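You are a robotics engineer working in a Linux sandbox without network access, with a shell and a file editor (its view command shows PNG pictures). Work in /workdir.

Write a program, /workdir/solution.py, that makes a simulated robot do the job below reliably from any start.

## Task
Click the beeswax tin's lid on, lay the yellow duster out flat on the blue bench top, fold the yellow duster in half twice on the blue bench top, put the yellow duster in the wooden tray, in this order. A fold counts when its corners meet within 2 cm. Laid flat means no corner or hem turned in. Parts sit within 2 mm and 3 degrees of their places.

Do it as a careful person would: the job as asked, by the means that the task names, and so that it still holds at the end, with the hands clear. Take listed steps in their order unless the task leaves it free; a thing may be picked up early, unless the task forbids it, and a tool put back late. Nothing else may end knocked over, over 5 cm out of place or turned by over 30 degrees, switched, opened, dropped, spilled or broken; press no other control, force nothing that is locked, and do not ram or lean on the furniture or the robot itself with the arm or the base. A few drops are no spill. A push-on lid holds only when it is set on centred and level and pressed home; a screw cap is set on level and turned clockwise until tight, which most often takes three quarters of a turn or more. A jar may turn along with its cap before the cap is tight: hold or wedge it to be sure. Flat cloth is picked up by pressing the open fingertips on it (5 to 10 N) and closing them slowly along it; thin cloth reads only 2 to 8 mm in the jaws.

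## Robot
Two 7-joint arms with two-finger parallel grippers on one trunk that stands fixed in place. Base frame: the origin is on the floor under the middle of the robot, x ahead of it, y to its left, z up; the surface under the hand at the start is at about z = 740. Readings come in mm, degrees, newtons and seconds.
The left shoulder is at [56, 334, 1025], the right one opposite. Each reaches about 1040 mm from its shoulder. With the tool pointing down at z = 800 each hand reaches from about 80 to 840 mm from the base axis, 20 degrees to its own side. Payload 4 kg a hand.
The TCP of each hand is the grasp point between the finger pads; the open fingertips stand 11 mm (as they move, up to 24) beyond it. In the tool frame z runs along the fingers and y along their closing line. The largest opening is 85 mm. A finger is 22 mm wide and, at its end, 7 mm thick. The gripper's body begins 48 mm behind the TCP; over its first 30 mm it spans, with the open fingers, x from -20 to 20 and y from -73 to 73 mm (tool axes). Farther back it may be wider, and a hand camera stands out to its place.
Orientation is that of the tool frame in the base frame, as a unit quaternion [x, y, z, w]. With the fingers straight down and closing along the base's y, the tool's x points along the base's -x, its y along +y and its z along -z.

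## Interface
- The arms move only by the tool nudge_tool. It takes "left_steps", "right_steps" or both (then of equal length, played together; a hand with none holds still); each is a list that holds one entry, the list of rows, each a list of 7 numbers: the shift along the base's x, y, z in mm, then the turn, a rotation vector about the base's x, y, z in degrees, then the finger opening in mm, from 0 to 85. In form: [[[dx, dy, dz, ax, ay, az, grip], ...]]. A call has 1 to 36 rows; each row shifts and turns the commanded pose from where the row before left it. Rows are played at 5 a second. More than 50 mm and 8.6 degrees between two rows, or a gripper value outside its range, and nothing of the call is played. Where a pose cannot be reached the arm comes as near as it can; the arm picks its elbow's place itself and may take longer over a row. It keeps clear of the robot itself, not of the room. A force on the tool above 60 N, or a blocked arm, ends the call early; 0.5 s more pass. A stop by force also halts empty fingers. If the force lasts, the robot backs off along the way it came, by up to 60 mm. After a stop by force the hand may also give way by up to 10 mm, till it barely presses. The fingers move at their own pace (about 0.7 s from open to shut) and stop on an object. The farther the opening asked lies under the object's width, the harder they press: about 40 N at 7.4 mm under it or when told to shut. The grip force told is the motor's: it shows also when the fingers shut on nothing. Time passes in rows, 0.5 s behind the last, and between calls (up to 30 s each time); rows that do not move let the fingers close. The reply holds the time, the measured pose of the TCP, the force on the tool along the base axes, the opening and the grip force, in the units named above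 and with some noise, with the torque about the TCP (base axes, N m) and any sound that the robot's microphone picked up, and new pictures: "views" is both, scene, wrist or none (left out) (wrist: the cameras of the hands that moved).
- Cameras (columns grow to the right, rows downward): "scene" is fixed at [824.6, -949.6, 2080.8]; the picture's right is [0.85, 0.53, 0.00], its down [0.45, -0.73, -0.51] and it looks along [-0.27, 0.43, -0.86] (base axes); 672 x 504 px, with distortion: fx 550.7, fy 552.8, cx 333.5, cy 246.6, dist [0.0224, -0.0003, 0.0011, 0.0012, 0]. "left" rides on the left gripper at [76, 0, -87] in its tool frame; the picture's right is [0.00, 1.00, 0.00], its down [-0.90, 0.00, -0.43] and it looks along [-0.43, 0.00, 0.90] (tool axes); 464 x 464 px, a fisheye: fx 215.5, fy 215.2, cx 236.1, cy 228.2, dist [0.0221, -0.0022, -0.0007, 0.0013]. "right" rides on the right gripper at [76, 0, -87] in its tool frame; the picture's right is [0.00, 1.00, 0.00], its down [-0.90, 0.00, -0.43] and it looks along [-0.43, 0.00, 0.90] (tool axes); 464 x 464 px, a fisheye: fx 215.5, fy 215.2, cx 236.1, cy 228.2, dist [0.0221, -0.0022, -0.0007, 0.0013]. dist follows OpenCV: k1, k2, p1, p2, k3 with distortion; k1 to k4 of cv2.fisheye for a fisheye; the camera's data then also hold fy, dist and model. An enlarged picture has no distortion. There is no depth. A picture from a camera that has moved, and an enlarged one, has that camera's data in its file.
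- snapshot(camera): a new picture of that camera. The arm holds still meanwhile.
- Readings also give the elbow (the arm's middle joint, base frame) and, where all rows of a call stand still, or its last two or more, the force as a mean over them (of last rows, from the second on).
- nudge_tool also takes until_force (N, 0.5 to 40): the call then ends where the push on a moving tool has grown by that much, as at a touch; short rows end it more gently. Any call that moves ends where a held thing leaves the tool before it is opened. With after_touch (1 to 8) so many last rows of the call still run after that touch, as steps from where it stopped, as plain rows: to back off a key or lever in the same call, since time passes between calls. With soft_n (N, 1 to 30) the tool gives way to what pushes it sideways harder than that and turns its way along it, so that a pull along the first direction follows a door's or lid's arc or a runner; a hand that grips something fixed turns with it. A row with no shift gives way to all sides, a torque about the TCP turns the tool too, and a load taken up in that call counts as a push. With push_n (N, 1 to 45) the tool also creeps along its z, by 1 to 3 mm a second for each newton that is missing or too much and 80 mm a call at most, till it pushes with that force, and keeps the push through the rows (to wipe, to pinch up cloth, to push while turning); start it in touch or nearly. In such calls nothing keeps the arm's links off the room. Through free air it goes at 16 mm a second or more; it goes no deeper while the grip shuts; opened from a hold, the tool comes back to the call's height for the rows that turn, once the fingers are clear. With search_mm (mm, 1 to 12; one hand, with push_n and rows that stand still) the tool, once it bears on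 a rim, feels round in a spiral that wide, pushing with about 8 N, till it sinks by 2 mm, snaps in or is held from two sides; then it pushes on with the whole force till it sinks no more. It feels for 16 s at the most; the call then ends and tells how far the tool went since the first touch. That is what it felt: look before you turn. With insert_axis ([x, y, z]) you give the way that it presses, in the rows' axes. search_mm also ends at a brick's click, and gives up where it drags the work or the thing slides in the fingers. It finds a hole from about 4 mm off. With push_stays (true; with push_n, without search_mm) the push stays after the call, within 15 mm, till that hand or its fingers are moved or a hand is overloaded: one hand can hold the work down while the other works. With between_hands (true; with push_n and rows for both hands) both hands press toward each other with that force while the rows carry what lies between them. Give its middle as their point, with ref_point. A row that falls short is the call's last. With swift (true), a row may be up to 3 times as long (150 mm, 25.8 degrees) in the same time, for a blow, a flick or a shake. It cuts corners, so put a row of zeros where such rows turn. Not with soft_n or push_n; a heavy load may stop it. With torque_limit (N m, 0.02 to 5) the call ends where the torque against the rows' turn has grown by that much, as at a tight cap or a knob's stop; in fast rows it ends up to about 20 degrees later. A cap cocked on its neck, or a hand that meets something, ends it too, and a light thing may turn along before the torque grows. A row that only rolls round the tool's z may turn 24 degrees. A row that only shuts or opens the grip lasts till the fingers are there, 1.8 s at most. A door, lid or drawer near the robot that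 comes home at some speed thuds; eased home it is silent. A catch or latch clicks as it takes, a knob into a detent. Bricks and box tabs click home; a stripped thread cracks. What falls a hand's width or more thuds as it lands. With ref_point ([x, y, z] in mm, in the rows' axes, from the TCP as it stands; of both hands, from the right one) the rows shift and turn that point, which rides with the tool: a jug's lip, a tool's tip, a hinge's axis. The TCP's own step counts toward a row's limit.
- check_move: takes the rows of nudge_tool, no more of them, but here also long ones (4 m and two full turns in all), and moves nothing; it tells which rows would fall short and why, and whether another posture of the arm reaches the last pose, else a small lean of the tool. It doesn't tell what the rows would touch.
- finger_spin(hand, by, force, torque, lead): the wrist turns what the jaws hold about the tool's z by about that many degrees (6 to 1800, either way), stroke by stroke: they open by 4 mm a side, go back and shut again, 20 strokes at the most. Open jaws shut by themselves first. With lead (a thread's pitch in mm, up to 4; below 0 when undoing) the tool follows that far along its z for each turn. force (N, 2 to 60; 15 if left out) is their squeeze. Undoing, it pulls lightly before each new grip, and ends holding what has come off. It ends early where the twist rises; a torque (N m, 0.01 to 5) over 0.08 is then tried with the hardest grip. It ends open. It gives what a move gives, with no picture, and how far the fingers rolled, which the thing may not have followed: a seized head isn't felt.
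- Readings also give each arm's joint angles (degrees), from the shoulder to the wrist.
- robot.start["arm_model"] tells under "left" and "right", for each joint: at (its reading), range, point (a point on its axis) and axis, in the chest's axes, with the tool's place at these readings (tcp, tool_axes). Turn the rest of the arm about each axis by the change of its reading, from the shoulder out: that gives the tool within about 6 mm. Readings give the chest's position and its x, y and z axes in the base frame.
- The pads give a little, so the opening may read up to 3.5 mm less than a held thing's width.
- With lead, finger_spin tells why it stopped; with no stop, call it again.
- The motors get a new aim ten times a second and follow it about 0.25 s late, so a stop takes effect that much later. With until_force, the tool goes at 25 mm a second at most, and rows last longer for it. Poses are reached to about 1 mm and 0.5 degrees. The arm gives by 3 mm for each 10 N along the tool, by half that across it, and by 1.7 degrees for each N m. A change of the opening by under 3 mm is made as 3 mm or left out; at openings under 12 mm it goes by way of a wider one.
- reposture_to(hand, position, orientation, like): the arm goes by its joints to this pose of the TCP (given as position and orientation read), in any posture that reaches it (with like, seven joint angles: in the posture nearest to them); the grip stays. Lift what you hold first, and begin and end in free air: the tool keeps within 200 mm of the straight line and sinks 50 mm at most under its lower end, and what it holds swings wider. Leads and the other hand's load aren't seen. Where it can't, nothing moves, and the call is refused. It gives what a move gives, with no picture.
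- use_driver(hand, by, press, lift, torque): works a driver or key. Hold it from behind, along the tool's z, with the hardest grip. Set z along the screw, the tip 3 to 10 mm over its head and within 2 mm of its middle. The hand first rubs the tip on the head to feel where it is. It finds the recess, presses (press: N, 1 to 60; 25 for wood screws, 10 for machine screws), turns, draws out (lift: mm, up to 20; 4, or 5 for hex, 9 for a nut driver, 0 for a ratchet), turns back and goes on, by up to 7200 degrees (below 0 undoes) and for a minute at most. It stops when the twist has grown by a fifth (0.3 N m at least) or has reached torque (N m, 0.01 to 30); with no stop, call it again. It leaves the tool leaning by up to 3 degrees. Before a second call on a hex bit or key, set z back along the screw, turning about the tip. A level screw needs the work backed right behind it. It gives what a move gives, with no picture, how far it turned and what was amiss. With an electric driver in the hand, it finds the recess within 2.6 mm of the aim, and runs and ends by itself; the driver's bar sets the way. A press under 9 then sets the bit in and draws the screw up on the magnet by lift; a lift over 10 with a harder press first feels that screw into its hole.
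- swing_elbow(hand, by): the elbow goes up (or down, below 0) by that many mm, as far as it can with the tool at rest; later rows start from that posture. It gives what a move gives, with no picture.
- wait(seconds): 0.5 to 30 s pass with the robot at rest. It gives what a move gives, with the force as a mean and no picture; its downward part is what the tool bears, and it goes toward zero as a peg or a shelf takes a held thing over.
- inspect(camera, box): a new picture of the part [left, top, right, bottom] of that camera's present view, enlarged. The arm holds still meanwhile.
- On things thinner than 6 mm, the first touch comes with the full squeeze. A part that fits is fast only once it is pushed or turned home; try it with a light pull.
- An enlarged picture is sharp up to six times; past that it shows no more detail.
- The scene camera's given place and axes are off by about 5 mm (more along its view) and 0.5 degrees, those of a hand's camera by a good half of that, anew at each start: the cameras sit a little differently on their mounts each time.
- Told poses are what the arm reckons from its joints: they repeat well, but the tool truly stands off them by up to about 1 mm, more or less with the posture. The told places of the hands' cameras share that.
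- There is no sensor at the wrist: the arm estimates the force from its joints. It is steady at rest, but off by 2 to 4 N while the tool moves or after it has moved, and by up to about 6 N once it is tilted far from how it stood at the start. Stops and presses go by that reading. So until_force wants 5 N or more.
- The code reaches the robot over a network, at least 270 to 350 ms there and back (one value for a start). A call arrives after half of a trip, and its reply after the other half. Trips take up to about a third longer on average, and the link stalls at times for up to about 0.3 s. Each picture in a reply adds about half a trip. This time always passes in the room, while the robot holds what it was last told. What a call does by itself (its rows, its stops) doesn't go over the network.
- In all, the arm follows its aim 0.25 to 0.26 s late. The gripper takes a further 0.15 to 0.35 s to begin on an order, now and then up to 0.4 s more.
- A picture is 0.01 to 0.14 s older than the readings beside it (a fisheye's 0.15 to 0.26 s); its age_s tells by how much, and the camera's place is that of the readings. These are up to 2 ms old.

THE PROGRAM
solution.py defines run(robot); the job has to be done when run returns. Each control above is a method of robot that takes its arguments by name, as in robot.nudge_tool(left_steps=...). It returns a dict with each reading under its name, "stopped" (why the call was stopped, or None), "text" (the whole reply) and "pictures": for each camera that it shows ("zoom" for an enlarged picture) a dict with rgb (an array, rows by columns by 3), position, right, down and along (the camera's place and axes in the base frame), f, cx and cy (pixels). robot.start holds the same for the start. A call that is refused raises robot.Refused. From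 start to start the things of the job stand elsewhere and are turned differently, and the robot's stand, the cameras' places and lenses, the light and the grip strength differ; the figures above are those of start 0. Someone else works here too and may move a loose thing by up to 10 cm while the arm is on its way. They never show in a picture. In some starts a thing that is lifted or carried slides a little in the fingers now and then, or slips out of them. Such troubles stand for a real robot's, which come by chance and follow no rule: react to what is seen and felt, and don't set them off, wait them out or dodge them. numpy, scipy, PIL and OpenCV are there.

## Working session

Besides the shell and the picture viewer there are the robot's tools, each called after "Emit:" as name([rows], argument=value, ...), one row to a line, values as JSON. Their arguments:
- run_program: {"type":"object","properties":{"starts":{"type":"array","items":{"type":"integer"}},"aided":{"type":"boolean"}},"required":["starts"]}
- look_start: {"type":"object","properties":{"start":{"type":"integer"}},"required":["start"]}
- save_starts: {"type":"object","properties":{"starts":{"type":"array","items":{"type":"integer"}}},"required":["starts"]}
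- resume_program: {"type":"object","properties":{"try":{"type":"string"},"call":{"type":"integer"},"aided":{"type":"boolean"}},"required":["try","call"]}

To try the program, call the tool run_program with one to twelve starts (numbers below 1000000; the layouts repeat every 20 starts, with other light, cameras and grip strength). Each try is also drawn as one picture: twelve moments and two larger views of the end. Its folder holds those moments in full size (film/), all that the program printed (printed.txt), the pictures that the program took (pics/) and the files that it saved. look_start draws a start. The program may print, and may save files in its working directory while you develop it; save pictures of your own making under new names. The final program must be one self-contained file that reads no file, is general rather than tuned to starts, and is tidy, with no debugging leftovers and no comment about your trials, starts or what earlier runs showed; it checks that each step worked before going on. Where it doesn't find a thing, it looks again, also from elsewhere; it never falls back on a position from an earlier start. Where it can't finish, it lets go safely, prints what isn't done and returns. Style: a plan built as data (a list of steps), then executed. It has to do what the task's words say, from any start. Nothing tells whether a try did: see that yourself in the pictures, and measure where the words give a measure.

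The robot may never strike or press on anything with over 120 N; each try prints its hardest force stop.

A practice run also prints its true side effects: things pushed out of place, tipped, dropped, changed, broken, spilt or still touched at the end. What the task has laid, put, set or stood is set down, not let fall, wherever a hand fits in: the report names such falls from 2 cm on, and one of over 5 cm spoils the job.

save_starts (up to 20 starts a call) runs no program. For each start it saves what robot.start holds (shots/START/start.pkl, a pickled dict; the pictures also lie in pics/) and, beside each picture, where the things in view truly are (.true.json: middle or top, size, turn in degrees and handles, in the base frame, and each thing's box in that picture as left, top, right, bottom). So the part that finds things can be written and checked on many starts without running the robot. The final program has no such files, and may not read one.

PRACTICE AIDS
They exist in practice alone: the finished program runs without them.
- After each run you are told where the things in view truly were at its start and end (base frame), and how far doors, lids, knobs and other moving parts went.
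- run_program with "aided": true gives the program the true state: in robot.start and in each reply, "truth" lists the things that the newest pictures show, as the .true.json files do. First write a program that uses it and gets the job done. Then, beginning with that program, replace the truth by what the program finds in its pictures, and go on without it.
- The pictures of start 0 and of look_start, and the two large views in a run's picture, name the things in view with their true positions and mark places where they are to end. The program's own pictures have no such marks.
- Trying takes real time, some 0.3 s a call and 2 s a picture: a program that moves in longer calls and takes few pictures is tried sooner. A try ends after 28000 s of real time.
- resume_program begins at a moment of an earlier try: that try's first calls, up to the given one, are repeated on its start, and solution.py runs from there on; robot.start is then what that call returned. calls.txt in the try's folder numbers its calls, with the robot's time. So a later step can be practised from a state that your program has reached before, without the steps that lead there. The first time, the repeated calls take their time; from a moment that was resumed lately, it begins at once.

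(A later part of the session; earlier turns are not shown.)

```bash
cd /workdir/dev; cat job.py
```

```text
# ---------------------------------------------------------------- the robot at its bench

class Station(Arms):
    """The arms with their cameras, and what these have seen of the bench."""

    def __init__(self, robot):
        super().__init__(robot)
        self.bench = None
        self.camera_error = {}

    def corrected(self, hand, picture):
        error = self.pose(hand).rotation().apply(self.camera_error.get(hand, np.zeros(3)))
        return dict(picture, position=picture["position"] - error)

    def snapshot(self, hand):
        return self.corrected(hand, self.call("snapshot", camera=hand)["pictures"][hand])

    def enlarge(self, hand, picture, points):
        pixels = project(picture, points)
        middle, half = (pixels.max(axis=0) + pixels.min(axis=0)) / 2, np.ptp(pixels, axis=0).max() / 2 + 2
        box = np.clip([*(middle - half), *(middle + half)], 0, len(picture["rgb"]) - 1)
        return self.corrected(hand, self.call("inspect", camera=hand, box=[int(edge) for edge in box])["pictures"]["zoom"])

    def view_from(self, hand, pose):
        """A picture from a pose, with the other hand out of the way."""
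        self.move({hand: [pose], other(hand): [parked(other(hand))]}, 300, 16)
        return self.snapshot(hand)

    def reposture(self, hand, pose):
        self.call("reposture_to", hand=hand, position=pose.tcp().tolist(), orientation=pose.rotation().as_quat().tolist(), like=POSTURE)

    def unwind(self):
        """Bring back an arm whose joints have crept towards their ends."""
        for hand in HANDS:
            first, _, third = self.state[hand + "_joint angles"][:3]
            if abs(first) > 100 or abs(third) > 65:
                self.move({hand: [parked(hand)] for hand in HANDS}, 300, 16)
                self.reposture(hand, parked(hand))

    def overview(self, hand, place):
        self.opening[hand] = 85.0
        self.unwind()
        picture = self.view_from(hand, look_pose(hand, place, 300.0))
        self.bench.update(picture)
        return picture

    def survey(self, _):
        """Bring both arms to a posture with room for the wrists, and map the bench."""
        for hand, y in (("left", 380.0), ("right", -300.0)):
            self.reposture(hand, Pose(np.array([350.0, y, 1010.0]), 0.0, np.zeros(2)))
        self.bench = Bench([self.snapshot(hand) for hand in HANDS])
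        self.overview("right", self.bench.spot(280, 0))

    def calibrate(self, hand, place, height, locate):
        """Find how a camera sits on its mount: its error turns with the hand, while a thing stays put."""
        if hand in self.camera_error:
            return
        axes, places = [], []
        for turn in (85, 0, -85):
            places.append(locate(self.view_from(hand, look_pose(hand, place, height, [turn]))))
            axes.append(np.c_[np.eye(2), self.pose(hand).rotation().as_matrix()[:2, :2]])
        solution = np.linalg.lstsq(np.vstack(axes), np.ravel(places), rcond=None)[0]
        if abs(np.vstack(axes) @ solution - np.ravel(places)).max() > 1.5:
            raise Setback("something moved while the camera was being checked")
        self.camera_error[hand] = np.r_[solution[2:], 0.0]

    def make_safe(self):
        """Set down whatever is held, on the bench, and lift the open hands."""
        holding = [hand for hand in HANDS if self.opening[hand] < self.gap(hand) - 1.5]
        if holding and max(self.height(hand) for hand in holding) > 20:
            now = {hand: self.pose(hand) for hand in holding}
            middle = np.mean([pose.tip[:2] for pose in now.values()], axis=0)
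            spots = middle + np.mgrid[-400:401:20, -400:401:20].reshape(2, -1).T
            spot = min(spots, key=lambda spot: norm(spot - middle) + 20 * sum(
                max(70 - self.bench.clearance(pose.tip[:2] + spot - middle), 0) for pose in now.values()))
            now = {hand: pose.shifted(np.r_[spot - middle, max(BENCH + 45 - pose.tip[2], 0)]) for hand, pose in now.items()}
            self.play(self.rows({hand: [pose] for hand, pose in now.items()}, 120.0, 8.0))
            self.lower({hand: free_pose(hand, above(pose.tip, 0), pose.yaw) for hand, pose in now.items()})
        for hand in holding:
            self.stay([hand], 1, min(self.gap(hand) + 25, 85.0))
        low = [hand for hand in HANDS if self.height(hand) < 120]
        if low:
            self.lift(low, 110)


class Tin:
    """The beeswax tin and its lid; the left hand's work."""

    HAND = "left"

    def __init__(self, station):
        self.station = station
        self.shut = False

    def look(self):
        """The places of the tin and the lid, unless the tin is shut."""
        station, found = self.station, {}
        for back, aside in ((140, 330), (200, 160), (140, 470), (330, 330), (200, -100)):
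            if self.shut or len(found) == 2:
                return found
            spot = station.bench.spot(back, aside)
            for disc in find_discs(station.overview(self.HAND, spot), station.bench, spot, (LID + TIN) / 2, 420.0):
                found.setdefault("lid" if disc.lettered else "tin", disc.place)
        return found

    def middle(self, picture, near, height):
        box = [above(near + heading(angle) * 38, height) for angle in range(0, 360, 45)]
        return disc_middle(self.station.enlarge(self.HAND, picture, np.array(box)), near, height)

    def pick_out(self, picture, near, height, lettered):
        for disc in find_discs(picture, self.station.bench, near, height, 160.0):
            if disc.lettered == lettered:
                return disc.place
        raise Setback("the tin or its lid is not where it was seen")

    def sight(self, place, height, lettered):
        """The exact middle of the lid or the tin, seen from close above, and the picture."""
        for _ in range(4):
            picture = self.station.view_from(self.HAND, look_pose(self.HAND, place, height + 15))
            place, aimed = self.pick_out(picture, place, height, lettered), place
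            if norm(place - aimed) < 5:
                return self.middle(picture, place, height), picture
        raise Setback("the tin or its lid does not stay put")

    def upright(self, place, height):
        return Pose(above(place, height), self.station.pose(self.HAND).yaw, np.zeros(2))

    def seat(self, picture):
        """Where the lid seems to sit in the jaws, in the hand's own axes."""
        pose = self.station.pose(self.HAND)
        offset = self.middle(picture, pose.tip[:2], pose.tip[2] - BENCH + LID + 1) - pose.tip[:2]
        return pose.rotation().inv().apply(np.r_[offset, 0.0])

    def take_lid(self, place, top):
        station, hand = self.station, self.HAND
        station.opening[hand] = 78.0
        station.move({hand: [self.upright(place, top + 15)]})
        station.lower({hand: self.upright(place, top - LID - 1)})
        if station.height(hand) > top - LID + 1:
            raise Setback("the fingers met something on their way to the lid")
        station.stay([hand], 2, 50.0)
        if not 55 < station.gap(hand) < 64:
            raise Setback("the jaws missed the lid")

    def set_lid(self, place):
        station, hand = self.station, self.HAND
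        station.sounds = ""
        station.move({hand: [self.upright(place, TIN + 14)]})
        station.move({hand: [self.upright(place, TIN + 7)]}, 60)
        station.lower({hand: self.upright(place, TIN - 14)}, 6.0)
        station.stay([hand], 8, push_n=20)
        station.stay([hand], 1, 74.0)
        station.lift([hand], 35)

    def press_home(self, place):
        """Press the lid's middle with the shut fingertips; returns how high its top then is."""
        station, hand = self.station, self.HAND
        station.opening[hand] = 0.0
        station.move({hand: [self.upright(station.pose(hand).tip, 52), self.upright(place, 52)]}, 60)
        station.lower({hand: self.upright(place, SHUT_TIN - 5)}, 6.0)
        station.stay([hand], 10, push_n=36)
        top = station.height(hand)
        station.lift([hand], 35)
        station.opening[hand] = 85.0
        return top

    def close(self, found):
        station, hand = self.station, self.HAND
        if "lid" not in found:
            raise Setback("the lid is nowhere to be seen")
        if "tin" in found:
            station.calibrate(hand, found["lid"], 120.0, lambda picture: self.middle(
                picture, self.pick_out(picture, found["lid"], LID, True), LID))
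            self.take_lid(self.sight(found["lid"], LID, True)[0], LID)
            seat = self.seat(station.snapshot(hand))
            station.lift([hand], 40)
            tin, picture = self.sight(found["tin"], TIN, False)
            if norm(self.seat(picture) - seat) > 4 or station.gap(hand) < 55:
                raise Setback("the lid slid in the jaws")
            self.set_lid(tin)
            found["lid"] = tin
        lid = self.sight(found["lid"], SHUT_TIN + 4, True)[0]
        top = self.press_home(lid)
        if -2 < top - SHUT_TIN < (1.8 if "snap" in station.sounds else 0.9):
            self.shut, station.bench.tin = True, lid
        elif top > SHUT_TIN:
            self.take_lid(self.sight(lid, top, True)[0], top)
            station.lift([hand], 15)
            raise Setback("the lid did not go home")


class Laundry:
    """The duster, from its heap to the tray."""

    def __init__(self, station):
        self.station = station
        self.place = None       # where the duster was last seen or laid
        self.seen = None        # how it looked, as long as it has not been touched since
        self.picture = None     # the whole picture that showed it
        self.tray = None
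        self.used = []          # places where it has just been held
        self.shares = []        # how open it was before each move towards flat
        self.slid_in = False    # whether the last move slid it in from over the front edge
        self.chance = np.random.default_rng(0)

    # -------- looking

    def search(self):
        bench = self.station.bench
        spots = [bench.spot(back, aside) for back, aside in ((150, 0), (330, 0), (200, -330), (200, 330), (40, 0))]
        for spot in spots if self.place is None else [self.place] + spots:
            hand = "left" if spot[1] > -240 else "right"
            picture = self.station.overview(hand, spot)
            with contextlib.suppress(Setback):
                return hand, spot, picture, Duster(TopView([picture], spot - 450, spot + 450, 2.0), bench)
        raise Lost("the duster is nowhere to be seen")

    def look(self):
        """The duster as it lies now, seen from straight above."""
        station = self.station
        if self.seen is not None:
            return self.seen
        for _ in range(3):
            hand, spot, picture, rough = self.search()
            self.place = (rough.outline.min(axis=0) + rough.outline.max(axis=0)) / 2
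            if norm(self.place - spot) < 80:
                break
        count = 1 if np.ptp(rough.outline, axis=0).max() < 260 else 4
        spots = rough.view.points[rough.view.grown(rough.mask, 16)]
        sector = (np.degrees(np.arctan2(*(spots - self.place).T[::-1])) - station.pose(hand).yaw) % 360 * count // 360
        pictures = [station.enlarge(hand, picture, np.c_[part, np.full(len(part), BENCH)])
                    for part in (spots[sector == index] for index in range(count)) if len(part) > 50]
        self.picture = picture
        self.seen = Duster(TopView([picture] + pictures, spots.min(axis=0) - 35, spots.max(axis=0) + 35), station.bench)
        return self.seen

    def has_moved(self, duster, hand):
        """Whether a hand that hovers over the duster sees it lie otherwise than it was seen."""
        before = duster.view
        now = TopView([self.station.snapshot(hand)], before.low, before.points[-1, -1] + before.step / 2, before.step)
        near = now.seen & (norm(now.points - now.eye[:2]) < 170)
        gone = now.blue & before.grown(duster.mask, -12)
        come = now.yellow & before.blue & ~before.grown(duster.mask, 30)
        return (near & (gone | come)).sum() * now.step ** 2 > 500

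    def find_tray(self):
        station = self.station
        spots = [station.bench.spot(back, aside) for back, aside in ((150, -390), (250, -300), (150, -480))]
        for spot in spots if self.tray is None else [self.tray.centre] + spots:
            tray = find_tray(station.overview("right", spot), spot)
            if tray.match > 0.55:
                self.tray = tray
                return tray
        raise Setback("the tray is nowhere to be seen")

    def is_put_away(self, duster):
        tray = find_tray(self.picture, duster.centre)
        return tray.match > 0.45 and duster.lies_in(tray) and duster.folded_twice()

    # -------- handling

    def first_possible(self, carries):
        self.seen = None
        for carry in itertools.islice(carries, 14):
            route = [{hand: pose.shifted(UP * 90) for hand, pose in carry.poses.items()}, carry.poses, *carry.route]
            if self.station.can_move({hand: [poses.get(hand, parked(hand)) for poses in route] for hand in HANDS}):
                return carry
        raise Setback("the hands cannot get at the duster")

    def press_on(self, carry, duster, press=PRESS):
        """Bring the open fingertips down on the duster, making sure that it still lies as it was seen."""
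        station, poses = self.station, carry.poses
        station.opening.update({hand: bite.opening for hand, bite in carry.bites.items()})
        paths = {hand: [poses[hand].shifted(UP * by) if hand in poses else parked(hand) for by in (90, 36)] for hand in HANDS}
        station.move(paths, [300, 200], 16)
        if duster.area > 0.6 * DUSTER ** 2 or duster.is_packet():
            if any(self.has_moved(duster, hand) for hand in poses):
                raise Setback("the duster has been moved")
        station.lower(poses, 10.0)
        station.stay(poses, 5, push_n=press)
        if max(station.height(hand) for hand in poses) > 22:
            raise Setback("something hard lies under the fingers")

    def pinch(self, carry, duster, thickest=26.0, firm=False, press=PRESS):
        """Press the open fingertips on the cloth and close them along it. Jaws that have stopped early
        shut once more, just clear of the bench."""
        station, bites = self.station, carry.bites
        self.press_on(carry, duster, press)
        station.opening.update(dict.fromkeys(bites, 0.0))
        station.play({hand: [[*(bite.way * bite.opening * bite.lead * share), 0.1 * sway, 0, 0, 0, 0]
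                             for share, sway in ((0.35, 1), (0.35, -1), (0.2, 1), (0.08, -1), (0.02, 1), (0, -1))]
                      for hand, bite in bites.items()}, push_n=press)
        if max(station.gap(hand) for hand in bites) > 20:
            station.stay(bites, 4, push_n=press)
        station.play({hand: [[0, 0, 4 + 0.3 * press, 0, 0, 0, 0], [0] * 7] for hand in bites})
        for _ in range(2):
            weak = [hand for hand in bites if station.squeeze(hand) < max(8, 0.8 * station.strongest * firm)]
            if weak:
                station.opening.update({hand: max(station.gap(hand) + 0.5, 4.0) for hand in weak})
                station.stay(weak)
                station.stay(weak, 1, 0.0)
        if not all(1.0 < station.gap(hand) < thickest for hand in bites):
            station.opening.update({hand: station.gap(hand) + 25 for hand in bites})
            station.stay(bites)
            raise Setback("the pinch did not take the cloth well")

    def follow(self, route):
        """Carry cloth along a route. If a hand loses its hold, the rest is set down without leaving the bench."""
        station, lead = self.station, next(iter(route[0]))
        for _ in range(5):
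            if min(station.gap(hand) for hand in route[0]) < 1.0:
                route = [poses for poses in route[:-1] if poses[lead].tip[0] > station.bench.front + 40] + route[-1:]
            corners = [station.pose(lead).tip] + [poses[lead].tip for poses in route]
            reply = station.play(station.rows({hand: [poses[hand] for poses in route] for hand in route[0]}, 180.0, 12.0))
            if "left the tool" not in (reply["stopped"] or ""):
                break
            here = station.pose(lead).tip
            route = route[np.argmin([norm(here - a) + norm(here - b) - norm(a - b) for a, b in zip(corners, corners[1:])]):]
        if reply["stopped"]:
            raise Setback(reply["stopped"])

    def stretch(self, carry):
        """Draw the hands apart until the cloth between them is taut; returns whether it became so."""
        station = self.station
        carry.width = WIDEST
        station.play(station.rows({hand: [pose] for hand, pose in carry.poses_at(*carry.hung).items()}, 12.0, 8.0), until_force=6.0)
        width = norm(station.pose("left").tip - station.pose("right").tip)
        carry.width = max(width - 10, NARROWEST)
        return width < WIDEST - 4

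    def set_down(self, carry):
        """Follow the route, then open the fingers and draw them off forward, so that the ridge between them lies down."""
        station = self.station
        self.place, self.used = carry.goal, [pose.tip[:2] for pose in carry.route[-1].values()]
        self.follow(carry.route)
        station.opening.update({hand: station.gap(hand) + 20 for hand in carry.bites})
        station.stay(carry.bites)
        station.move({hand: [station.pose(hand).shifted(np.r_[carry.ahead * 34, 10])] for hand in carry.bites}, 80)
        station.lift(carry.bites)

    # -------- the steps

    def spreading_carries(self, duster, y):
        """Carries that open the duster further, the most promising first. The longer it has not opened, the more they vary."""
        bench, share = self.station.bench, duster.area / DUSTER ** 2
        self.shares.append(share)
        gains = np.diff(np.maximum.accumulate(self.shares), prepend=0) > 0.03
        stale = len(gains) - 1 - np.flatnonzero(gains)[-1]
        tips = list(tip_bites(duster, bench, self.used, SHALLOW if stale % 2 else 46.0))
        pairs = []
        for promise, bites, width in [*hem_pairs(duster, bench), *tip_pairs(duster, tips)] if share > 0.33 else []:
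            if self.slid_in and min(norm(bite.point - duster.worst_corner()) for bite in bites) < 120:
                promise += 220 * (width > WHOLE_HEM)
            pairs.append((promise + 12 * min(stale, 4) * self.chance.normal(), bites, width))
        for promise, bites, width in sorted(pairs, key=lambda pair: -pair[0])[:7]:
            if promise > 110 + 15 * (stale % 4) * (share < 0.75):
                yield from hang_carries(bench, y, bites, width, share > NEARLY_OPEN)
        flip = share > 0.4 and duster.inner_hem.sum() < 250
        singles = sorted(itertools.chain(*tips), key=lambda entry: -entry[0] - 0.4 * norm(entry[1].point - duster.centre))
        middle = duster.view.points[ndimage.maximum_position(duster.depth)]
        for bite in [bite for _, bite in singles[:4]] + [Bite(middle, heading(90), 44.0, 0.0)]:
            yield from single_carries(bench, bite, flip)

    def slide_in(self, duster):
        station = self.station
        carry = self.first_possible(draw_in(duster, station.bench))
        self.press_on(carry, duster)
        self.place, self.slid_in = carry.goal, True
        paths = {hand: [station.pose(hand).shifted(pose.tip - carry.poses[hand].tip)] for hand, pose in carry.route[0].items()}
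        station.play(station.rows(paths, 60.0, 8.0), push_n=5)
        station.lift(carry.bites)

    def spread(self, duster):
        """One move towards a flat duster."""
        bench, y = self.station.bench, lane(self.station.bench)
        if duster.overhangs(bench) and not self.slid_in:
            return self.slide_in(duster)
        carry = self.first_possible(self.spreading_carries(duster, y))
        self.used += [bite.point for bite in carry.bites.values()]
        self.slid_in = False
        self.pinch(carry, duster)
        if len(carry.bites) == 2:
            self.follow(carry.route)
            taut = self.stretch(carry) if carry.width < WIDEST - 25 else carry.width < WIDEST + 8
            square = taut and carry.width > WHOLE_HEM and duster.area > NEARLY_OPEN * DUSTER ** 2
            carry.route = [carry.poses_at(*carry.hung)]
            (lay_forward if square else lay_back)(carry, bench, y)
        self.set_down(carry)

    def fold(self, duster, carries, **grip):
        self.shares, self.slid_in = [], False
        carry = self.first_possible(carries(duster, self.station.bench))
        self.pinch(carry, duster, **grip)
        self.set_down(carry)

    def fold_once(self, duster):
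        self.fold(duster, first_folds, thickest=8.0)

    def fold_again(self, duster):
        self.fold(duster, second_folds, thickest=18.0, firm=True, press=FOLD_OPENING[1])

    def put_away(self, duster):
        carry = self.first_possible(tray_carries(duster, self.find_tray()))
        self.pinch(carry, duster, firm=True)
        self.set_down(carry)


# ---------------------------------------------------------------- the plan

Step = namedtuple("Step", "goal look done ready act tries")


def make_plan(station):
    """Each step looks; if it is done the next follows, if it cannot begin the one before is taken up again."""
    tin, laundry = Tin(station), Laundry(station)

    def always(_):
        return True

    return [
        Step("find the bench", lambda: station.bench, bool, always, station.survey, 3),
        Step("click the tin's lid on", tin.look, lambda _: tin.shut, always, tin.close, 8),
        Step("lay the duster out flat", laundry.look, Duster.lies_flat, always, laundry.spread, 30),
        Step("fold the duster in half", laundry.look, Duster.folded_once, Duster.lies_flat, laundry.fold_once, 8),
        Step("fold the duster in half again", laundry.look, Duster.folded_twice, Duster.folded_once, laundry.fold_again, 8),
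        Step("put the duster in the tray", laundry.look, laundry.is_put_away, Duster.folded_twice, laundry.put_away, 6),
    ]


def run(robot):
    station = Station(robot)
    plan = make_plan(station)
    tries = [0] * len(plan)
    index = 0
    while index < len(plan):
        step = plan[index]
        try:
            sight = step.look()
            if step.done(sight):
                index += 1
            elif not step.ready(sight):
                index -= 1
            elif tries[index] >= step.tries:
                break
            else:
                step.act(sight)
                tries[index] += 1
        except (Setback, robot.Refused) as trouble:
            print(f"{step.goal}: {trouble}")
            tries[index] += 1
            with contextlib.suppress(Setback, robot.Refused):
                station.make_safe()
            if tries[index] > step.tries:
                break
        except Lost as trouble:
            print(f"{step.goal}: {trouble}")
            break
    with contextlib.suppress(Setback, robot.Refused):
        station.move({hand: [parked(hand)] for hand in HANDS})
    print("Not done: " + "; ".join(step.goal for step in plan[index:]) if plan[index:] else "Done.")
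```

```bash
cd /workdir/dev; cat plan.py
```

```text
# ---------------------------------------------------------------- planning the duster's moves

class Bite(namedtuple("Bite", "point way opening lead slant", defaults=[50.0, 0.5, 0.0])):
    """A pinch whose jaws shut along `way` and meet at `point`. With a lead of 0 both fingers sweep alike;
    with 0.5 the hand goes along, so that the inner finger rests and only the outer one sweeps.
    Fingers that slant in towards the other hand press with their corners, which takes a lower layer along."""

    def middle(self):
        return self.point - self.way * self.opening * self.lead

    def span(self, beyond=0.0, count=6):
        return self.middle() + np.outer(np.linspace(-1, 1, count), self.way * (self.opening / 2 + beyond))


class Carry:
    """One or two bites and the way that they go. On the way they turn by `turn`. Two hands end side by side,
    with the jaws shutting along x: `width` apart, or else just as they began."""

    def __init__(self, bites, turn, width=None):
        self.bites, self.turn, self.width = bites, turn, width
        self.origin = np.mean([bite.point for bite in bites.values()], axis=0)
        self.offsets = {hand: bite.point - self.origin for hand, bite in bites.items()}
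        self.turns = {hand: turn + ((90 - azimuth(bite.way) - turn) % 180 - 90) * (len(bites) > 1)
                      for hand, bite in bites.items()}
        self.poses = side_by_side({hand: self.first_poses(hand) for hand in bites})
        self.route = []     # the hands' poses, one dict after the other
        self.hung = None    # the place and height to which they first rise
        self.goal = None    # where the duster's middle will be
        self.ahead = None   # the direction of the last drag

    def first_poses(self, hand):
        bite = self.bites[hand]
        poses = level_poses(hand, above(bite.middle(), 4 - 0.0014 * bite.opening ** 2),
                            yaw_for(hand, bite.middle(), bite.way, self.turns[hand]))
        return [pose for pose in poses if not bite.slant or -pose.lean @ unit(self.offsets[hand]) > bite.slant - 1]

    def poses_at(self, middle, height, share=1.0, lean=(0.0, 0.0)):
        """The hands' poses round a point, with a share of the turn made."""
        poses = {}
        for hand, offset in self.offsets.items():
            reach, way, slant = norm(offset), heading(azimuth(offset) + self.turn * share), self.bites[hand].slant
            if self.width:
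                reach += (self.width / 2 - reach) * share
                slant = splay(reach)
            tip = above(middle + way * reach, height + 0.19 * slant)
            yaw = np.clip(self.poses[hand].yaw + self.turns[hand] * share, outward(hand, tip) - 140, outward(hand, tip) + 140)
            poses[hand] = free_pose(hand, tip, yaw, lean - slant * way)
        return poses

    def go(self, *point, **options):
        self.route.append(self.poses_at(*point, **options))

    def rise(self, start, heights):
        """Lift the cloth off the bench, and only then take it aside and turn it."""
        for height, share in zip(heights, (0.0, 0.1, 0.55, 1.0)):
            self.go(self.origin + (start - self.origin) * share, height, share)
        self.hung = start, heights[-1]

    def comb(self, bench, y, hanging):
        """Dip the hanging cloth behind the bench's front edge and pull it up over it,
        which strokes its lower corners out straight."""
        for back, height in ((-32, hanging + 40), (-32, max(hanging - 100, 55)), (22, max(hanging - 110, 48))):
            self.go(np.array([bench.front + back, y]), height, lean=(-18.0, 0.0))

    def land(self, end, ahead, trailing, floor=0.0):
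        """End the drag with the wrists ahead of the fingertips, so that the pinched ridge will tip over forward."""
        self.ahead, self.goal = ahead, end - ahead * trailing
        self.go(end - ahead * 20, floor + 32, lean=ahead * -18.0)
        self.go(end, floor + LANDING, lean=ahead * -22.0)
        return self


def lay_places(bench, travel, length, width, lead, farthest=740.0):
    """End points for a drag along `travel`, each with the cost of the strip of bench that it covers."""
    ends = np.mgrid[270:800:10, -420:421:10].reshape(2, -1).T.astype(float)
    back, side = (a.ravel() for a in np.meshgrid(np.linspace(-lead, length - lead, 13), np.linspace(-0.5, 0.5, 9)))
    way = heading(travel)
    spots = ends[:, None] - np.outer(back, way) + np.outer(side * width, across(way))
    x, y = spots[..., 0], abs(spots[..., 1] + 20)
    room = bench.room(spots)
    cramped = np.maximum(45 - room, 0) ** 2 + 4000 * (room < 6) + 2 * np.maximum(28 - bench.inside(spots), 0) ** 2
    remote = 0.01 * np.maximum(y - 170, 0) ** 2 + 0.1 * np.maximum(np.maximum(x - farthest, 350 - x), 0) ** 2
    return ends, (cramped + remote).mean(axis=1) + 0.25 * cramped.max(axis=1)


def lane(bench):
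    """The y of the clearest strip for the open duster, from the bench's front edge back."""
    ys = np.arange(-260.0, 161.0, 5.0)
    strip = np.mgrid[10:431:20, -DUSTER / 2:DUSTER / 2 + 1:15].reshape(2, -1).T + [bench.front, 0]
    cramped = np.maximum(60 - bench.room(strip + np.outer(ys, [0, 1])[:, None]), 0) ** 2
    return ys[np.argmin(cramped.mean(axis=1) + cramped.max(axis=1) + 0.01 * (ys + 40) ** 2)]


# -------- spreading

def hem_pairs(duster, bench):
    """Pairs of bites on one hem, each with how promising it is and the length of hem between them."""
    for hem in duster.hems():
        along = np.r_[0, np.cumsum(norm(np.diff(hem.points, axis=0)))]
        choices = []
        for index in range(4, len(along) - 4):
            way = across(unit(hem.points[index + 4] - hem.points[index - 4]))
            bite = Bite(hem.points[index] + way * 57, way)
            if min(along[index], along[-1] - along[index]) > 19 and bench.clearance(bite.span(4)).min() > 15:
                at_corner = np.dot(hem.cornered, [along[index] < 40, along[-1] - along[index] < 40])
                choices.append((along[index], 70 * at_corner - duster.doubt(bite), bite))
        pairs = [(b[0] - a[0] + a[1] + b[1], a, b) for a, b in itertools.combinations(choices, 2)
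                 if min(b[0] - a[0], norm(a[2].point - b[2].point)) > NARROWEST and a[2].way @ b[2].way > 0.4]
        if pairs:
            promise, first, second = max(pairs, key=lambda pair: pair[0])
            hidden = max(DUSTER - 6 - along[-1], 0) if all(hem.cornered) and along[-1] > 285 else 0
            yield promise, (first[2], second[2]), second[0] - first[0] + hidden - 3


def tip_bites(duster, bench, used, opening):
    """For each place that may be a corner, the bites that would take it, each with its worth and the best first."""
    for point, inward, chance in duster.tips():
        size = opening if duster.view.read(duster.depth, point) < 12 else SHALLOW
        worth = 100 * chance - 70 * sum(norm(point - place) < 70 for place in used)
        bites = []
        for swing in (0, 40, -40, 80, -80):
            way = heading(azimuth(inward) + swing)
            bite = Bite(point + inward * (27 + abs(swing) / 8) + way * size / 2, way, size)
            if bench.clearance(bite.span(4)).min() > 15:
                bites.append((worth - 0.3 * duster.doubt(bite) - 0.4 * abs(swing), bite))
        if bites:
            yield sorted(bites, key=lambda entry: -entry[0])


def tip_pairs(duster, tips):
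    """Pairs of bites at two such places. Those with the duster's middle between them tend to be opposite corners."""
    for (first, a), (second, b) in itertools.combinations([bites[0] for bites in tips], 2):
        width = norm(a.point - b.point)
        if NARROWEST < width < WIDEST + 40:
            opposite = max(80 - norm((a.point + b.point) / 2 - duster.centre), 0) * (width / 260) ** 2
            yield 50 + first + second + 0.25 * min(width, 220) - opposite, (a, b), width


def hang_carries(bench, y, bites, width, nearly_open):
    """Ways for both hands to hang the duster up between them."""
    start = np.array([min(bench.front + 465, 880) if nearly_open and width > WHOLE_HEM else bench.front + 100, y])
    height = 350 + max(WIDEST - width, 0) * 0.35
    for left, right in sorted((bites, bites[::-1]), key=lambda pair: pair[1].point[1] - pair[0].point[1]):
        carry = Carry({"left": left, "right": right}, wrap(90 - azimuth(left.point - right.point)), width)
        if abs(carry.turn) < 110 and carry.poses:
            carry.rise(start, (60, 230, height, height))
            yield carry


def lay_back(carry, bench, y):
    """Draw the hanging duster in over the front edge, which leaves its lower hem in full view."""
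    end = np.array([min(bench.front + 420, 760), y])
    carry.comb(bench, y, 290)
    carry.go(end - [60, 0], 65)
    carry.land(end, heading(0), 110)


def lay_forward(carry, bench, y):
    """Draw the hanging duster down towards the robot until the held hem is past the front edge,
    where it can hang out its creases."""
    end = np.array([bench.front - 15, y])
    for back, height, lean in ((min(480, 880 - end[0]), 335, 0), (285, 260, 0), (60, 60, -18), (0, LANDING, -18)):
        carry.go(end + [back, 0], height, lean=(lean, 0.0))
    carry.ahead, carry.goal = heading(180), end + [130, 0]


def draw_in(duster, bench):
    """Both hands press on the far corners and slide the overhanging duster back onto the bench."""
    inner = duster.view.points[duster.depth > 30]
    shift = np.array([bench.front + DUSTER + 30 - np.percentile(duster.outline[:, 0], 90), 0.0])
    carry = Carry({hand: Bite(inner[np.argmax(inner @ [1, side])] + shift + [0, 2 * side], heading(90), 30.0, 0.0)
                   for hand, side in SIDE.items()}, 0.0)
    if carry.poses:
        carry.route, carry.goal = [carry.poses], np.array([bench.front + 30 + DUSTER / 2, duster.centre[1]])
        carry.poses = {hand: pose.shifted(-np.r_[shift + [0, 2 * SIDE[hand]], 0]) for hand, pose in carry.poses.items()}
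        yield carry


def single_carries(bench, bite, flip):
    """Ways for one hand to hang the duster up by one point and draw it out long on the bench."""
    for hand in sorted(HANDS, key=lambda hand: -SIDE[hand] * bite.point[1]):
        options = []
        for travel in range(0, 360, 15):
            ends, costs = lay_places(bench, travel, 470, 220, 75)
            starts = ends - heading(travel) * 480
            far = norm(starts - SHOULDER[hand][:2])
            fits = ((far > 340) & (far < 850) & (norm(ends - SHOULDER[hand][:2]) < 740) & (SIDE[hand] * starts[:, 1] > -220)
                    & (starts[:, 0] > max(bench.front, 300)) & (starts[:, 0] < bench.front + BENCH_DEPTH - 20))
            turn = wrap(travel + 180 * (not flip) - azimuth(bite.way))
            costs = costs + 120 * heading(travel)[0] ** 2 + 2 * max(abs(turn) - 110, 0) + 1e4 * ~fits
            options.append((costs.min(), heading(travel), turn, ends[np.argmin(costs)]))
        _, way, turn, end = min(options, key=lambda option: option[0])
        carry = Carry({hand: bite}, turn)
        if carry.poses:
            carry.rise(end - way * 480, (80, 300, 450, 480))
            carry.go(end - way * 50, 60)
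            yield carry.land(end, way, 170)


# -------- folding

def fold_carries(duster, bench, ends, opening, grips, goal):
    """Ways to lay two opposite edges on each other: both hands pinch the line midway between them near its ends,
    hang both halves from it and draw them down one on the other. `grips` holds the inset and the slant
    for an end that is a fold and for one that is a hem."""
    way = unit(ends[0].inward - ends[1].inward)
    bites = []
    for end, inward in zip(duster.chord((ends[0].middle + ends[1].middle) / 2, across(way)), (across(way), -across(way))):
        inset, slant = grips[int(duster.hemmed[norm(duster.outline - end) < 40].mean() > 0.5)]
        bites.append(Bite(end + inward * inset, way, opening, 0.0, slant))
    hanging = DUSTER / 2 + 9 - opening / 2
    for left, right in sorted((bites, bites[::-1]), key=lambda pair: (pair[1].point - pair[0].point) @ [-0.3, 1.0]):
        carry = Carry({"left": left, "right": right}, wrap(90 - azimuth(left.point - right.point)))
        if abs(carry.turn) < 125 and carry.poses:
            carry.rise(np.array([bench.front + 80, goal[1]]), (100, hanging + 40, hanging + 45, hanging + 45))
            carry.comb(bench, goal[1], hanging)
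            yield carry.land(goal + [hanging - 92, 0], heading(0), hanging - 92)


def first_folds(duster, bench):
    edges, goal = duster.edges(), np.array([max(bench.front + 145, 440), lane(bench)])
    for ends in sorted((edges[0::2], edges[1::2]), key=lambda ends: -abs(ends[0].inward[0])):
        yield from fold_carries(duster, bench, ends, 50.0, [(24, 0), (24, 0)], goal)


def second_folds(duster, bench):
    edges, goal = duster.edges(), np.array([bench.front + 140, min(lane(bench) + 40, 30)])
    ends = min(edges[0::2], edges[1::2], key=lambda ends: ends[0].length + ends[1].length)
    yield from fold_carries(duster, bench, ends, FOLD_OPENING[0], [(23, 0), (40, 30)], goal)


def tray_carries(duster, tray):
    """The right hand ploughs up a folded side, with all four layers in it, and tows the duster in over the tray's rim."""
    way = heading(tray.yaw - 90)
    folds = sorted(duster.edges(), key=lambda edge: edge.hemmed)[:2]
    fold = min(folds, key=lambda edge: edge.inward[0]) if TOW[0] == 1 else min(folds, key=lambda edge: edge.inward @ way)
    first, last = duster.chord(fold.middle, fold.inward)
    bite = Bite(first + fold.inward * 74, fold.inward, 80.0)
    carry = Carry({"right": bite}, wrap(azimuth(way) - azimuth(-fold.inward)))
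    if carry.poses:
        carry.poses = {hand: Pose(pose.tip, pose.yaw, pose.lean + 2 * fold.inward * (TOW[0] == 2)) for hand, pose in carry.poses.items()}
        gate = tray.centre - way * (TRAY / 2 + 50)
        for part, height, share in ((0.0, 30, 0.0), (0.35, 34, 0.5), (0.7, 52, 0.85), (1.0, 85, 1.0)):
            carry.go(bite.point + (gate - bite.point) * part, height, share)
        carry.go(tray.centre - way * 80, 85)
        beyond = norm(last - first) / 2 - 66
        yield carry.land(tray.centre + way * beyond, way, beyond, TRAY_FLOOR + 4)
```

```bash
cd /workdir/dev; cat see.py
```

```text
class TopView:
    """Pictures redrawn, each over the one before, as a map of a level plane with columns along x and rows along y."""

    def __init__(self, pictures, low, high, step=1.0, height=0.0):
        self.low, self.step = np.asarray(low, float), step
        self.eye = np.asarray(pictures[0]["position"])
        self.points = np.dstack(np.meshgrid(*(np.arange(a, b, step) for a, b in zip(low, high))))
        plane = np.dstack([self.points, np.full(self.points.shape[:2], BENCH + height)])
        self.rgb = np.zeros(plane.shape, np.uint8)
        self.seen = np.zeros(plane.shape[:2], bool)
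        for picture in pictures:
            pixels = project(picture, plane).astype(np.float32)
            seen = np.all((pixels > 1) & (pixels < np.subtract(picture["rgb"].shape[1::-1], 2)), axis=-1)
            if picture.get("model") == "fisheye":
                from_middle = pixels - [picture["cx"], picture["cy"]]
                seen &= (norm(from_middle) < 215) & (from_middle[..., 1] < 24)
            rgb = cv2.remap(cv2.GaussianBlur(picture["rgb"], (0, 0), 0.5), pixels, None, cv2.INTER_LINEAR)
            shared = seen & self.seen
            gain = self.rgb[shared].sum(axis=0) / (rgb[shared].sum(axis=0) + 1.0) if shared.any() else 1.0
            self.rgb[seen] = np.clip(rgb[seen] * gain, 0, 255)
            self.seen |= seen
        hue, saturation, value = cv2.split(cv2.cvtColor(self.rgb, cv2.COLOR_RGB2HSV))
        self.blue = (hue > 82) & (hue < 118) & (saturation > 35) & (value > 25)
        self.yellow = (hue > 13) & (hue < 38) & (saturation > np.maximum(322 - 8.0 * hue, 85)) & (value > 40)
        red, green, blue = cv2.split(self.rgb.astype(np.float32))
        self.warmth = (red - blue) / (red + blue + 10) * (green > blue - 3)

    def place(self, pixels):
        return self.low + self.step * np.asarray(pixels, float)

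    def read(self, layer, points):
        pixels = np.round((points - self.low) / self.step).astype(int)
        pixels = np.clip(pixels, 0, [layer.shape[1] - 1, layer.shape[0] - 1])
        return layer[pixels[..., 1], pixels[..., 0]]

    def depth(self, mask):
        """How far each place lies inside a mask."""
        return np.minimum(cv2.distanceTransform(mask.astype(np.uint8), cv2.DIST_L2, 5), 1e4) * self.step

    def grown(self, mask, by):
        return self.depth(~mask) <= by if by > 0 else self.depth(mask) > -by

    def behind_tin(self, place):
        """The part of the bench that the shut tin hides."""
        top = place + (place - self.eye[:2]) * SHUT_TIN / (self.eye[2] - BENCH - SHUT_TIN)
        return (norm(self.points - place) < 31) | (norm(self.points - top) < 36)

    def cloth(self, bench):
        """The duster's mask (the largest yellow patch on the bench, with its hem) and how much of the hem's red shows."""
        possible = bench.inside(self.points) > -25
        if bench.tin is not None:
            possible &= ~self.behind_tin(bench.tin)
        solid = self.grown(self.grown(self.yellow & possible, -3), 3)
        body = largest(self.grown(solid, 7)) & solid
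        around = self.grown(body, 22) & ~self.grown(body, 9) & self.seen
        if not body.any() or not around.any():
            return body, body
        if self.blue[around].mean() > 0.25:
            around &= self.blue
        yellow, ground = np.median(self.rgb[body], axis=0), np.median(self.rgb[around], axis=0)
        shares = self.rgb @ np.linalg.pinv([yellow, ground, yellow * HEM_TINT])
        shares /= np.maximum(shares.sum(axis=-1, keepdims=True), 0.2)
        coloured = (shares[..., 1] < 0.5) & (shares[..., 0] + shares[..., 2] > 0.3)
        mask = filled(largest(self.grown(body, 11) & coloured & possible))
        return mask, mask * shares[..., 2]


def largest(mask):
    count, labels, stats, _ = cv2.connectedComponentsWithStats(mask.astype(np.uint8))
    return labels == 1 + np.argmax(stats[1:, cv2.CC_STAT_AREA]) if count > 1 else mask


def contours(mask):
    found, _ = cv2.findContours(mask.astype(np.uint8), cv2.RETR_EXTERNAL, cv2.CHAIN_APPROX_NONE)
    return [contour[:, 0] for contour in found]


def filled(mask):
    return cv2.fillPoly(np.zeros(mask.shape, np.uint8), contours(mask), 1) > 0 if mask.any() else mask


Disc = namedtuple("Disc", "place lettered")


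def find_discs(picture, bench, around, height, reach=320.0):
    """The round, warm-coloured tops in view, the nearest first: the tin's plain wax and the lid's lettered label."""
    view = TopView([picture], around - reach, around + reach, 1.5, height)
    warm = filled((view.warmth > 0.1) & (bench.inside(view.points) > -25))
    depth = view.depth(warm)
    peaks, count = ndimage.label((depth == ndimage.maximum_filter(depth, 27)) & (depth > 18) & (depth < 34))
    value = view.rgb.max(axis=-1)
    print_shade = cv2.morphologyEx(value, cv2.MORPH_BLACKHAT, np.ones((9, 9), np.uint8)) / (value + 1.0)
    circle = heading(np.arange(0, 360, 10)).T
    discs = []
    for label in range(1, count + 1):
        place = view.points[peaks == label].mean(axis=0)
        ring = place + circle * (depth[peaks == label].max() + 11)
        if view.read(view.seen & ~warm, ring).mean() > 0.72 and all(norm(place - disc.place) > 30 for disc in discs):
            discs.append(Disc(place, bool(np.percentile(print_shade[norm(view.points - place) < 16], 90) > 0.13)))
    return sorted(discs, key=lambda disc: norm(disc.place - around))


def disc_middle(picture, near, height):
    """The exact middle of a warm-coloured top, from a circle fitted to its edge."""
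    view = TopView([picture], near - 42, near + 42, 0.25, height)
    level = np.median(view.warmth[norm(view.points - near) < 15])
    top = filled(largest(view.grown(view.grown(view.warmth > max(level / 2, 0.05), -2), 2)))
    if top.sum() * view.step ** 2 < 1000:
        raise Setback("the tin or its lid is not where it was seen")
    edge = view.place(contours(top)[0]) - near
    fits = np.ones(len(edge), bool)
    for _ in range(6):
        solution = np.linalg.lstsq(np.c_[2 * edge[fits], np.ones(fits.sum())], norm(edge[fits]) ** 2, rcond=None)[0]
        miss = abs(norm(edge - solution[:2]) - np.sqrt(solution[2] + solution[:2] @ solution[:2]))
        fits = miss <= max(np.percentile(miss, 70), 0.3)
    return near + solution[:2]


Tray = namedtuple("Tray", "centre yaw match")


def find_tray(picture, around):
    """The square that best has wood just inside its edge and blue bench just outside."""
    view = TopView([picture], around - 300, around + 300, 3.0, TRAY_RIM)
    contrast = (view.seen & (view.warmth > 0.03)).astype(np.float32) - (view.seen & view.blue)
    offsets = np.dstack(np.meshgrid(*[np.arange(-62, 63) * view.step] * 2))
    trays = []
    for yaw in range(-44, 46, 2):
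        beyond = np.maximum(abs(offsets @ heading(yaw)), abs(offsets @ heading(yaw + 90))) - TRAY / 2
        rim = -np.sign(beyond) * (abs(beyond) < 12)
        match = cv2.filter2D(contrast, -1, rim / abs(rim).sum(), borderType=cv2.BORDER_CONSTANT)
        _, best, _, pixel = cv2.minMaxLoc(match)
        trays.append(Tray(view.place(pixel), yaw, best))
    return max(trays, key=lambda tray: tray.match)


Edge = namedtuple("Edge", "middle inward length hemmed")
Hem = namedtuple("Hem", "points cornered")  # the points run with the cloth on their left; is each end a corner?


class Duster:
    """The duster as one view from above shows it. Its outline runs anticlockwise."""

    SPACING = 4.0

    def __init__(self, view, bench):
        self.view = view
        self.mask, tint = view.cloth(bench)
        self.red = tint > 0.3
        self.area = self.mask.sum() * view.step ** 2
        if self.area < 8000:
            raise Setback("the duster is not in view")
        self.centre = view.points[self.mask].mean(axis=0)
        self.depth = view.depth(self.mask)
        contour = ndimage.gaussian_filter1d(view.place(contours(self.mask)[0][::-1]), 1.5, axis=0, mode="wrap")
        travel = np.r_[0, np.cumsum(norm(np.diff(contour, axis=0)))]
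        self.outline = contour[np.searchsorted(travel, np.arange(0, travel[-1], self.SPACING))]
        self.hemmed = ndimage.median_filter(view.read(view.grown(self.red, 4.5), self.outline), 5, mode="wrap")
        self.inner_hem = self.red & view.grown(self.mask, -11)
        self.redness = cv2.GaussianBlur(np.clip(4 * tint - 0.5, 0, 1), (0, 0), 1.5 / view.step)

    def angles(self, reach):
        """The inner angle at each point of the outline, and the direction that halves it."""
        ahead, behind = (np.roll(self.outline, shift, axis=0) - self.outline for shift in (-reach, reach))
        ahead, behind = (np.degrees(np.arctan2(way[:, 1], way[:, 0])) for way in (ahead, behind))
        inner = (behind - ahead) % 360
        return inner, ahead + inner / 2

    def rays(self, points, azimuths, length):
        """How red it is at steps along rays from points."""
        steps = heading(azimuths).T[:, None] * np.linspace(3, length, 8)[:, None]
        return self.view.read(self.redness, points[..., None, None, :] + steps)

    def hem_corners(self):
        """Where two hems meet square: the place and the hems' azimuths, with the cloth between them anticlockwise."""
        points = self.view.points[self.redness > 0.4]
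        reds = np.sort(self.rays(points, np.arange(0, 360, 10), 26), axis=-1)
        arms = reds[..., :3].mean(axis=-1) - 0.8 * np.roll(reds[..., 1:7].mean(axis=-1), 18, axis=1)
        scores = np.stack([np.minimum(arms, np.roll(arms, -gap, axis=1)) for gap in range(7, 12)], axis=-1)
        found = []
        while scores.size and scores.max() > 0.3:
            index, first, gap = np.unravel_index(scores.argmax(), scores.shape)
            point, legs = points[index], np.array([first, first + 7 + gap]) * 10.0
            scores[norm(points - point) < 20] = 0
            outer, inner = sorted(self.view.read(self.depth, point + heading(legs).T * 24))
            doubles_back = self.view.read(self.depth, point) < 8 and outer < 7 and inner > 14
            if self.view.read(self.mask, point + heading(legs.mean()) * 20) and not doubles_back:
                found.append((point, legs))
        return found

    def trace(self, point, way):
        """Follow a hem for as long as it runs on without a bend."""
        points, ways = [point], [way]
        turns = np.arange(-21, 22, 7)
        while len(points) < 90:
            scores = self.rays(points[-1], ways[-1] + turns, 12).mean(axis=-1) - 0.002 * abs(turns)
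            way = ways[-1] + turns[np.argmax(scores)]
            if scores.max() < 0.25 or abs(way - np.median(ways[-16:])) > 36 or abs(way - np.median(ways[:10])) > 55:
                break
            points.append(points[-1] + self.SPACING * heading(way))
            ways.append(way)
        return points

    def hems(self):
        """The lengths of hem of which it is plain on which side their cloth lies."""
        runs = []
        for point, (first, second) in self.hem_corners:
            runs += [self.trace(point, first), self.trace(point, second)[::-1]]
        angles, inward = self.angles(5)
        for index in np.flatnonzero(self.hemmed & (abs(angles - 180) < 15))[::3]:
            point = self.outline[index] + heading(inward[index]) * 2
            if all(norm(run - point).min() > 8 for run in runs):
                runs.append(self.trace(point, inward[index] + 90)[:0:-1] + self.trace(point, inward[index] - 90))
        hems = []
        for run in sorted(map(np.array, runs), key=len, reverse=True):
            if len(run) > 20 and all(norm(hem.points - run[len(run) // 2]).min() > 6 for hem in hems):
                near = [[point for point, _ in self.hem_corners if norm(point - end) < 14] for end in run[[0, -1]]]
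                run[[0, -1]] = [points[0] if points else end for points, end in zip(near, run[[0, -1]])]
                hems.append(Hem(run, [bool(points) for points in near]))
        return hems

    def seams(self):
        """Where one layer ends on another, as a line of hem or of shadow shows."""
        green = cv2.GaussianBlur(self.view.rgb[..., 1].astype(np.float32), (0, 0), 1.0)
        dark = cv2.morphologyEx(green, cv2.MORPH_BLACKHAT, np.ones((13, 13), np.uint8))
        return (self.red | (dark > 0.16 * (green + dark + 1))) & self.view.grown(self.mask, -7)

    def doubt(self, bite):
        """How much speaks against a bite taking just one layer: seams between the fingers, or a fold close by."""
        patch = bite.span(3, 24)[:, None] + np.outer(np.linspace(-11, 11, 7), across(bite.way))
        crossed = self.view.read(self.seams, patch[3:]).any(axis=0).mean()
        folds = self.outline[~self.hemmed]
        from_fold = norm(bite.span()[:, None] - folds).min(initial=99.0)
        return 90 * crossed + 300 * (1 - self.view.read(self.mask, patch[4:]).mean()) + 1.6 * max(45 - from_fold, 0)

    def tips(self):
        """Places that may be corners: each with its way inward and the chance that it is one."""
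        angles, halfway = self.angles(9)
        tips = [(point, heading(legs.mean()), 1.0 if self.view.read(self.depth, point) < 12 else 0.55)
                for point, legs in self.hem_corners]
        for index in np.flatnonzero((angles == ndimage.minimum_filter1d(angles, 13, mode="wrap")) & (angles < 150)):
            hems = sum(self.hemmed.take(index + side * np.arange(2, 11), mode="wrap").mean() > 0.7 for side in (1, -1))
            chance = np.interp(angles[index], *[([0, 150], [0, 0]), ([65, 85], [0.6, 0.2]), ([110, 150], [0.85, 0.2])][hems])
            if all(norm(point - self.outline[index]) > 16 for point, _ in self.hem_corners):
                tips.append((self.outline[index], heading(halfway[index]), chance))
        return tips

    def corners(self):
        """The four corners of the rectangle that the outline comes nearest to, anticlockwise."""
        box = cv2.boxPoints(cv2.minAreaRect(self.outline.astype(np.float32)))
        box = box[np.argsort([azimuth(corner - self.centre) for corner in box])]
        return np.array([self.outline[np.argmax(self.outline @ unit(unit(corner - box[i - 1]) + unit(corner - box[i - 3])))]
                         for i, corner in enumerate(box)])

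    def worst_corner(self):
        """The corner of that rectangle which the outline fills least."""
        box = cv2.boxPoints(cv2.minAreaRect(self.outline.astype(np.float32)))
        return max(box, key=lambda corner: norm(self.outline - corner).min())

    def edges(self):
        """The sides between those corners, each as the line that its middle part follows."""
        corners = self.corners()
        edges = []
        for first, second in zip(corners, np.roll(corners, -1, axis=0)):
            middle, along, length = (first + second) / 2, unit(second - first), norm(second - first)
            ahead, inward = (self.outline - middle) @ along, (self.outline - middle) @ across(along)
            on_edge = (abs(inward) < 25) & (abs(ahead) < 0.4 * length)
            slope, offset = np.polyfit(ahead[on_edge], inward[on_edge], 1) if on_edge.sum() > 5 else (0.0, 0.0)
            edges.append(Edge(middle + across(along) * offset, unit(across(along) - along * slope), length,
                              self.hemmed[on_edge].sum() / max(on_edge.sum(), 1)))
        return edges

    def chord(self, point, way):
        """Where a line through a point enters the duster and where it leaves."""
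        line = point + np.outer(np.arange(-380.0, 380.0), way)
        return line[np.flatnonzero(self.view.read(self.mask, line))[[0, -1]]]

    def flaps(self, least=10.0):
        """Hem that lies turned in on top: for each piece, its innermost point and the edge next to that."""
        depth = self.depth * self.red
        labels, count = ndimage.label(depth > least)
        found = []
        for label in range(1, count + 1):
            if (labels == label).sum() * self.view.step ** 2 > 15:
                tip = self.view.points[ndimage.maximum_position(depth, labels, label)]
                found.append((tip, self.outline[np.argmin(norm(self.outline - tip))]))
        return sorted(found, key=lambda flap: -norm(flap[0] - flap[1]))

    def is_rectangle(self, length, width, short_by, long_by):
        corners = self.corners()
        sides = np.sort(norm(corners - np.roll(corners, 1, axis=0))) - [width, width, length, length]
        diagonals = norm(corners[:2] - corners[2:]) - np.hypot(length, width)
        return (-short_by < sides.min() and sides.max() < long_by and diagonals.min() > -1.3 * short_by
                and self.area > (length - short_by / 2) * (width - short_by / 2))

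    def corner_spread(self):
        """How far apart the corners of a twice folded duster lie. Across each of the two open sides it counts
        the hems that show, and that a layer which is too long must have a partner which is too short."""
        edges = self.edges()
        last = max(range(4), key=lambda i: edges[i - 1].hemmed + edges[i].hemmed)
        spreads = []
        for side, beside in ((last, last - 1), (last - 1, last)):
            axes = np.array([edges[side].inward, edges[beside].inward]).T
            outline, red = self.outline @ axes, self.view.points[self.red] @ axes
            origin = outline.min(axis=0)
            outline, red = outline - origin, red - origin
            near = outline[(outline[:, 1] < 60) & (outline[:, 0] < 60), 0].min(initial=60.0)
            hems = red[(abs(red[:, 1] - 42) < 10) & (red[:, 0] < 75), 0]
            far = outline[(abs(outline[:, 1] - 42) < 25) & (outline[:, 0] > 100), 0]
            if len(hems) < 20 or len(far) == 0:
                return np.inf
            spreads.append(max(np.percentile(hems, 97) - near - 4, 2 * (np.median(far) - near - 170), 0))
        return norm(spreads)

    def overhangs(self, bench):
        """Whether it lies open with one hem hanging over the bench's front edge."""
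        ys = self.outline[self.outline[:, 0] < bench.front + 10, 1]
        return self.area > 0.55 * DUSTER ** 2 and len(ys) > 0 and np.ptp(ys) > 220

    def is_packet(self):
        return 0.85 * np.prod(cv2.minAreaRect(self.outline.astype(np.float32))[1]) < self.area < 0.6 * DUSTER ** 2

    def lies_in(self, tray):
        return max(abs((self.outline - tray.centre) @ heading(tray.yaw + turn)).max() for turn in (0, 90)) < TRAY / 2 - 3

    def lies_flat(self):
        return self.is_rectangle(DUSTER, DUSTER, 10, 25) and self.hemmed.mean() > 0.96 and not self.flaps(11)

    def folded_once(self):
        return self.is_rectangle(DUSTER, DUSTER / 2, 25, 22) and not self.flaps(16)

    def folded_twice(self):
        return self.is_rectangle(DUSTER / 2, DUSTER / 2, 30, 28) and self.corner_spread() < SPREAD[0]


class Bench:
    """A map of where the bench top is bare, kept up from the pictures of the hand cameras."""

    LOW, HIGH, STEP = (150.0, -800.0), (1110.0, 800.0), 4.0

    def __init__(self, pictures):
        views = [TopView([picture], self.LOW, self.HIGH, self.STEP) for picture in pictures]
        top = largest(np.any([view.blue & view.seen for view in views], axis=0))
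        if top.sum() * self.STEP ** 2 < 100000:
            raise Setback("the bench top is not in view")
        x, y = views[0].points[..., 0], views[0].points[..., 1]
        self.front = float(np.percentile(x[0, top.argmax(axis=1)][top.sum(axis=1) > 20], 45))
        self.ends = np.percentile(y[top & (x < self.front + 300)], [0.2, 99.8])
        self.tin = None
        self.bare = abs(y - self.ends.mean()) < 290
        for picture in pictures:
            self.update(picture)

    def spot(self, back, aside):
        """The place that lies so far back from the middle of the front edge, and so far to the left."""
        return np.array([self.front + back, self.ends.mean() + aside])

    def inside(self, points):
        """How far points lie inside the bench top's edges."""
        x, y = points[..., 0], points[..., 1]
        return np.min([x - self.front, self.front + BENCH_DEPTH - x, y - self.ends[0], self.ends[1] - y], axis=0)

    def update(self, picture):
        if self.tin is not None:
            discs = find_discs(picture, self, self.tin, SHUT_TIN, 170.0)
            self.tin = next((disc.place for disc in discs if disc.lettered), self.tin)
        view = self.view = TopView([picture], self.LOW, self.HIGH, self.STEP)
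        cloth = view.cloth(self)[0]
        fresh = view.seen & ~view.grown(cloth, 8) if cloth.sum() * self.STEP ** 2 > 8000 else view.seen
        self.bare[fresh] = view.grown(view.grown(view.blue, 8), -8)[fresh]
        self.bare |= view.seen & ~fresh & ~view.grown(view.grown(~self.bare, -45), 70)
        free = self.bare | (self.inside(view.points) < 12)
        if self.tin is not None:
            free &= norm(view.points - self.tin) > 32
        self.distances = view.depth(free)

    def room(self, points):
        """How far points lie from the other things on the bench."""
        return self.view.read(self.distances, points)

    def clearance(self, points):
        """How far points lie from those things and from the edges."""
        return np.minimum(self.room(points), self.inside(points))
```

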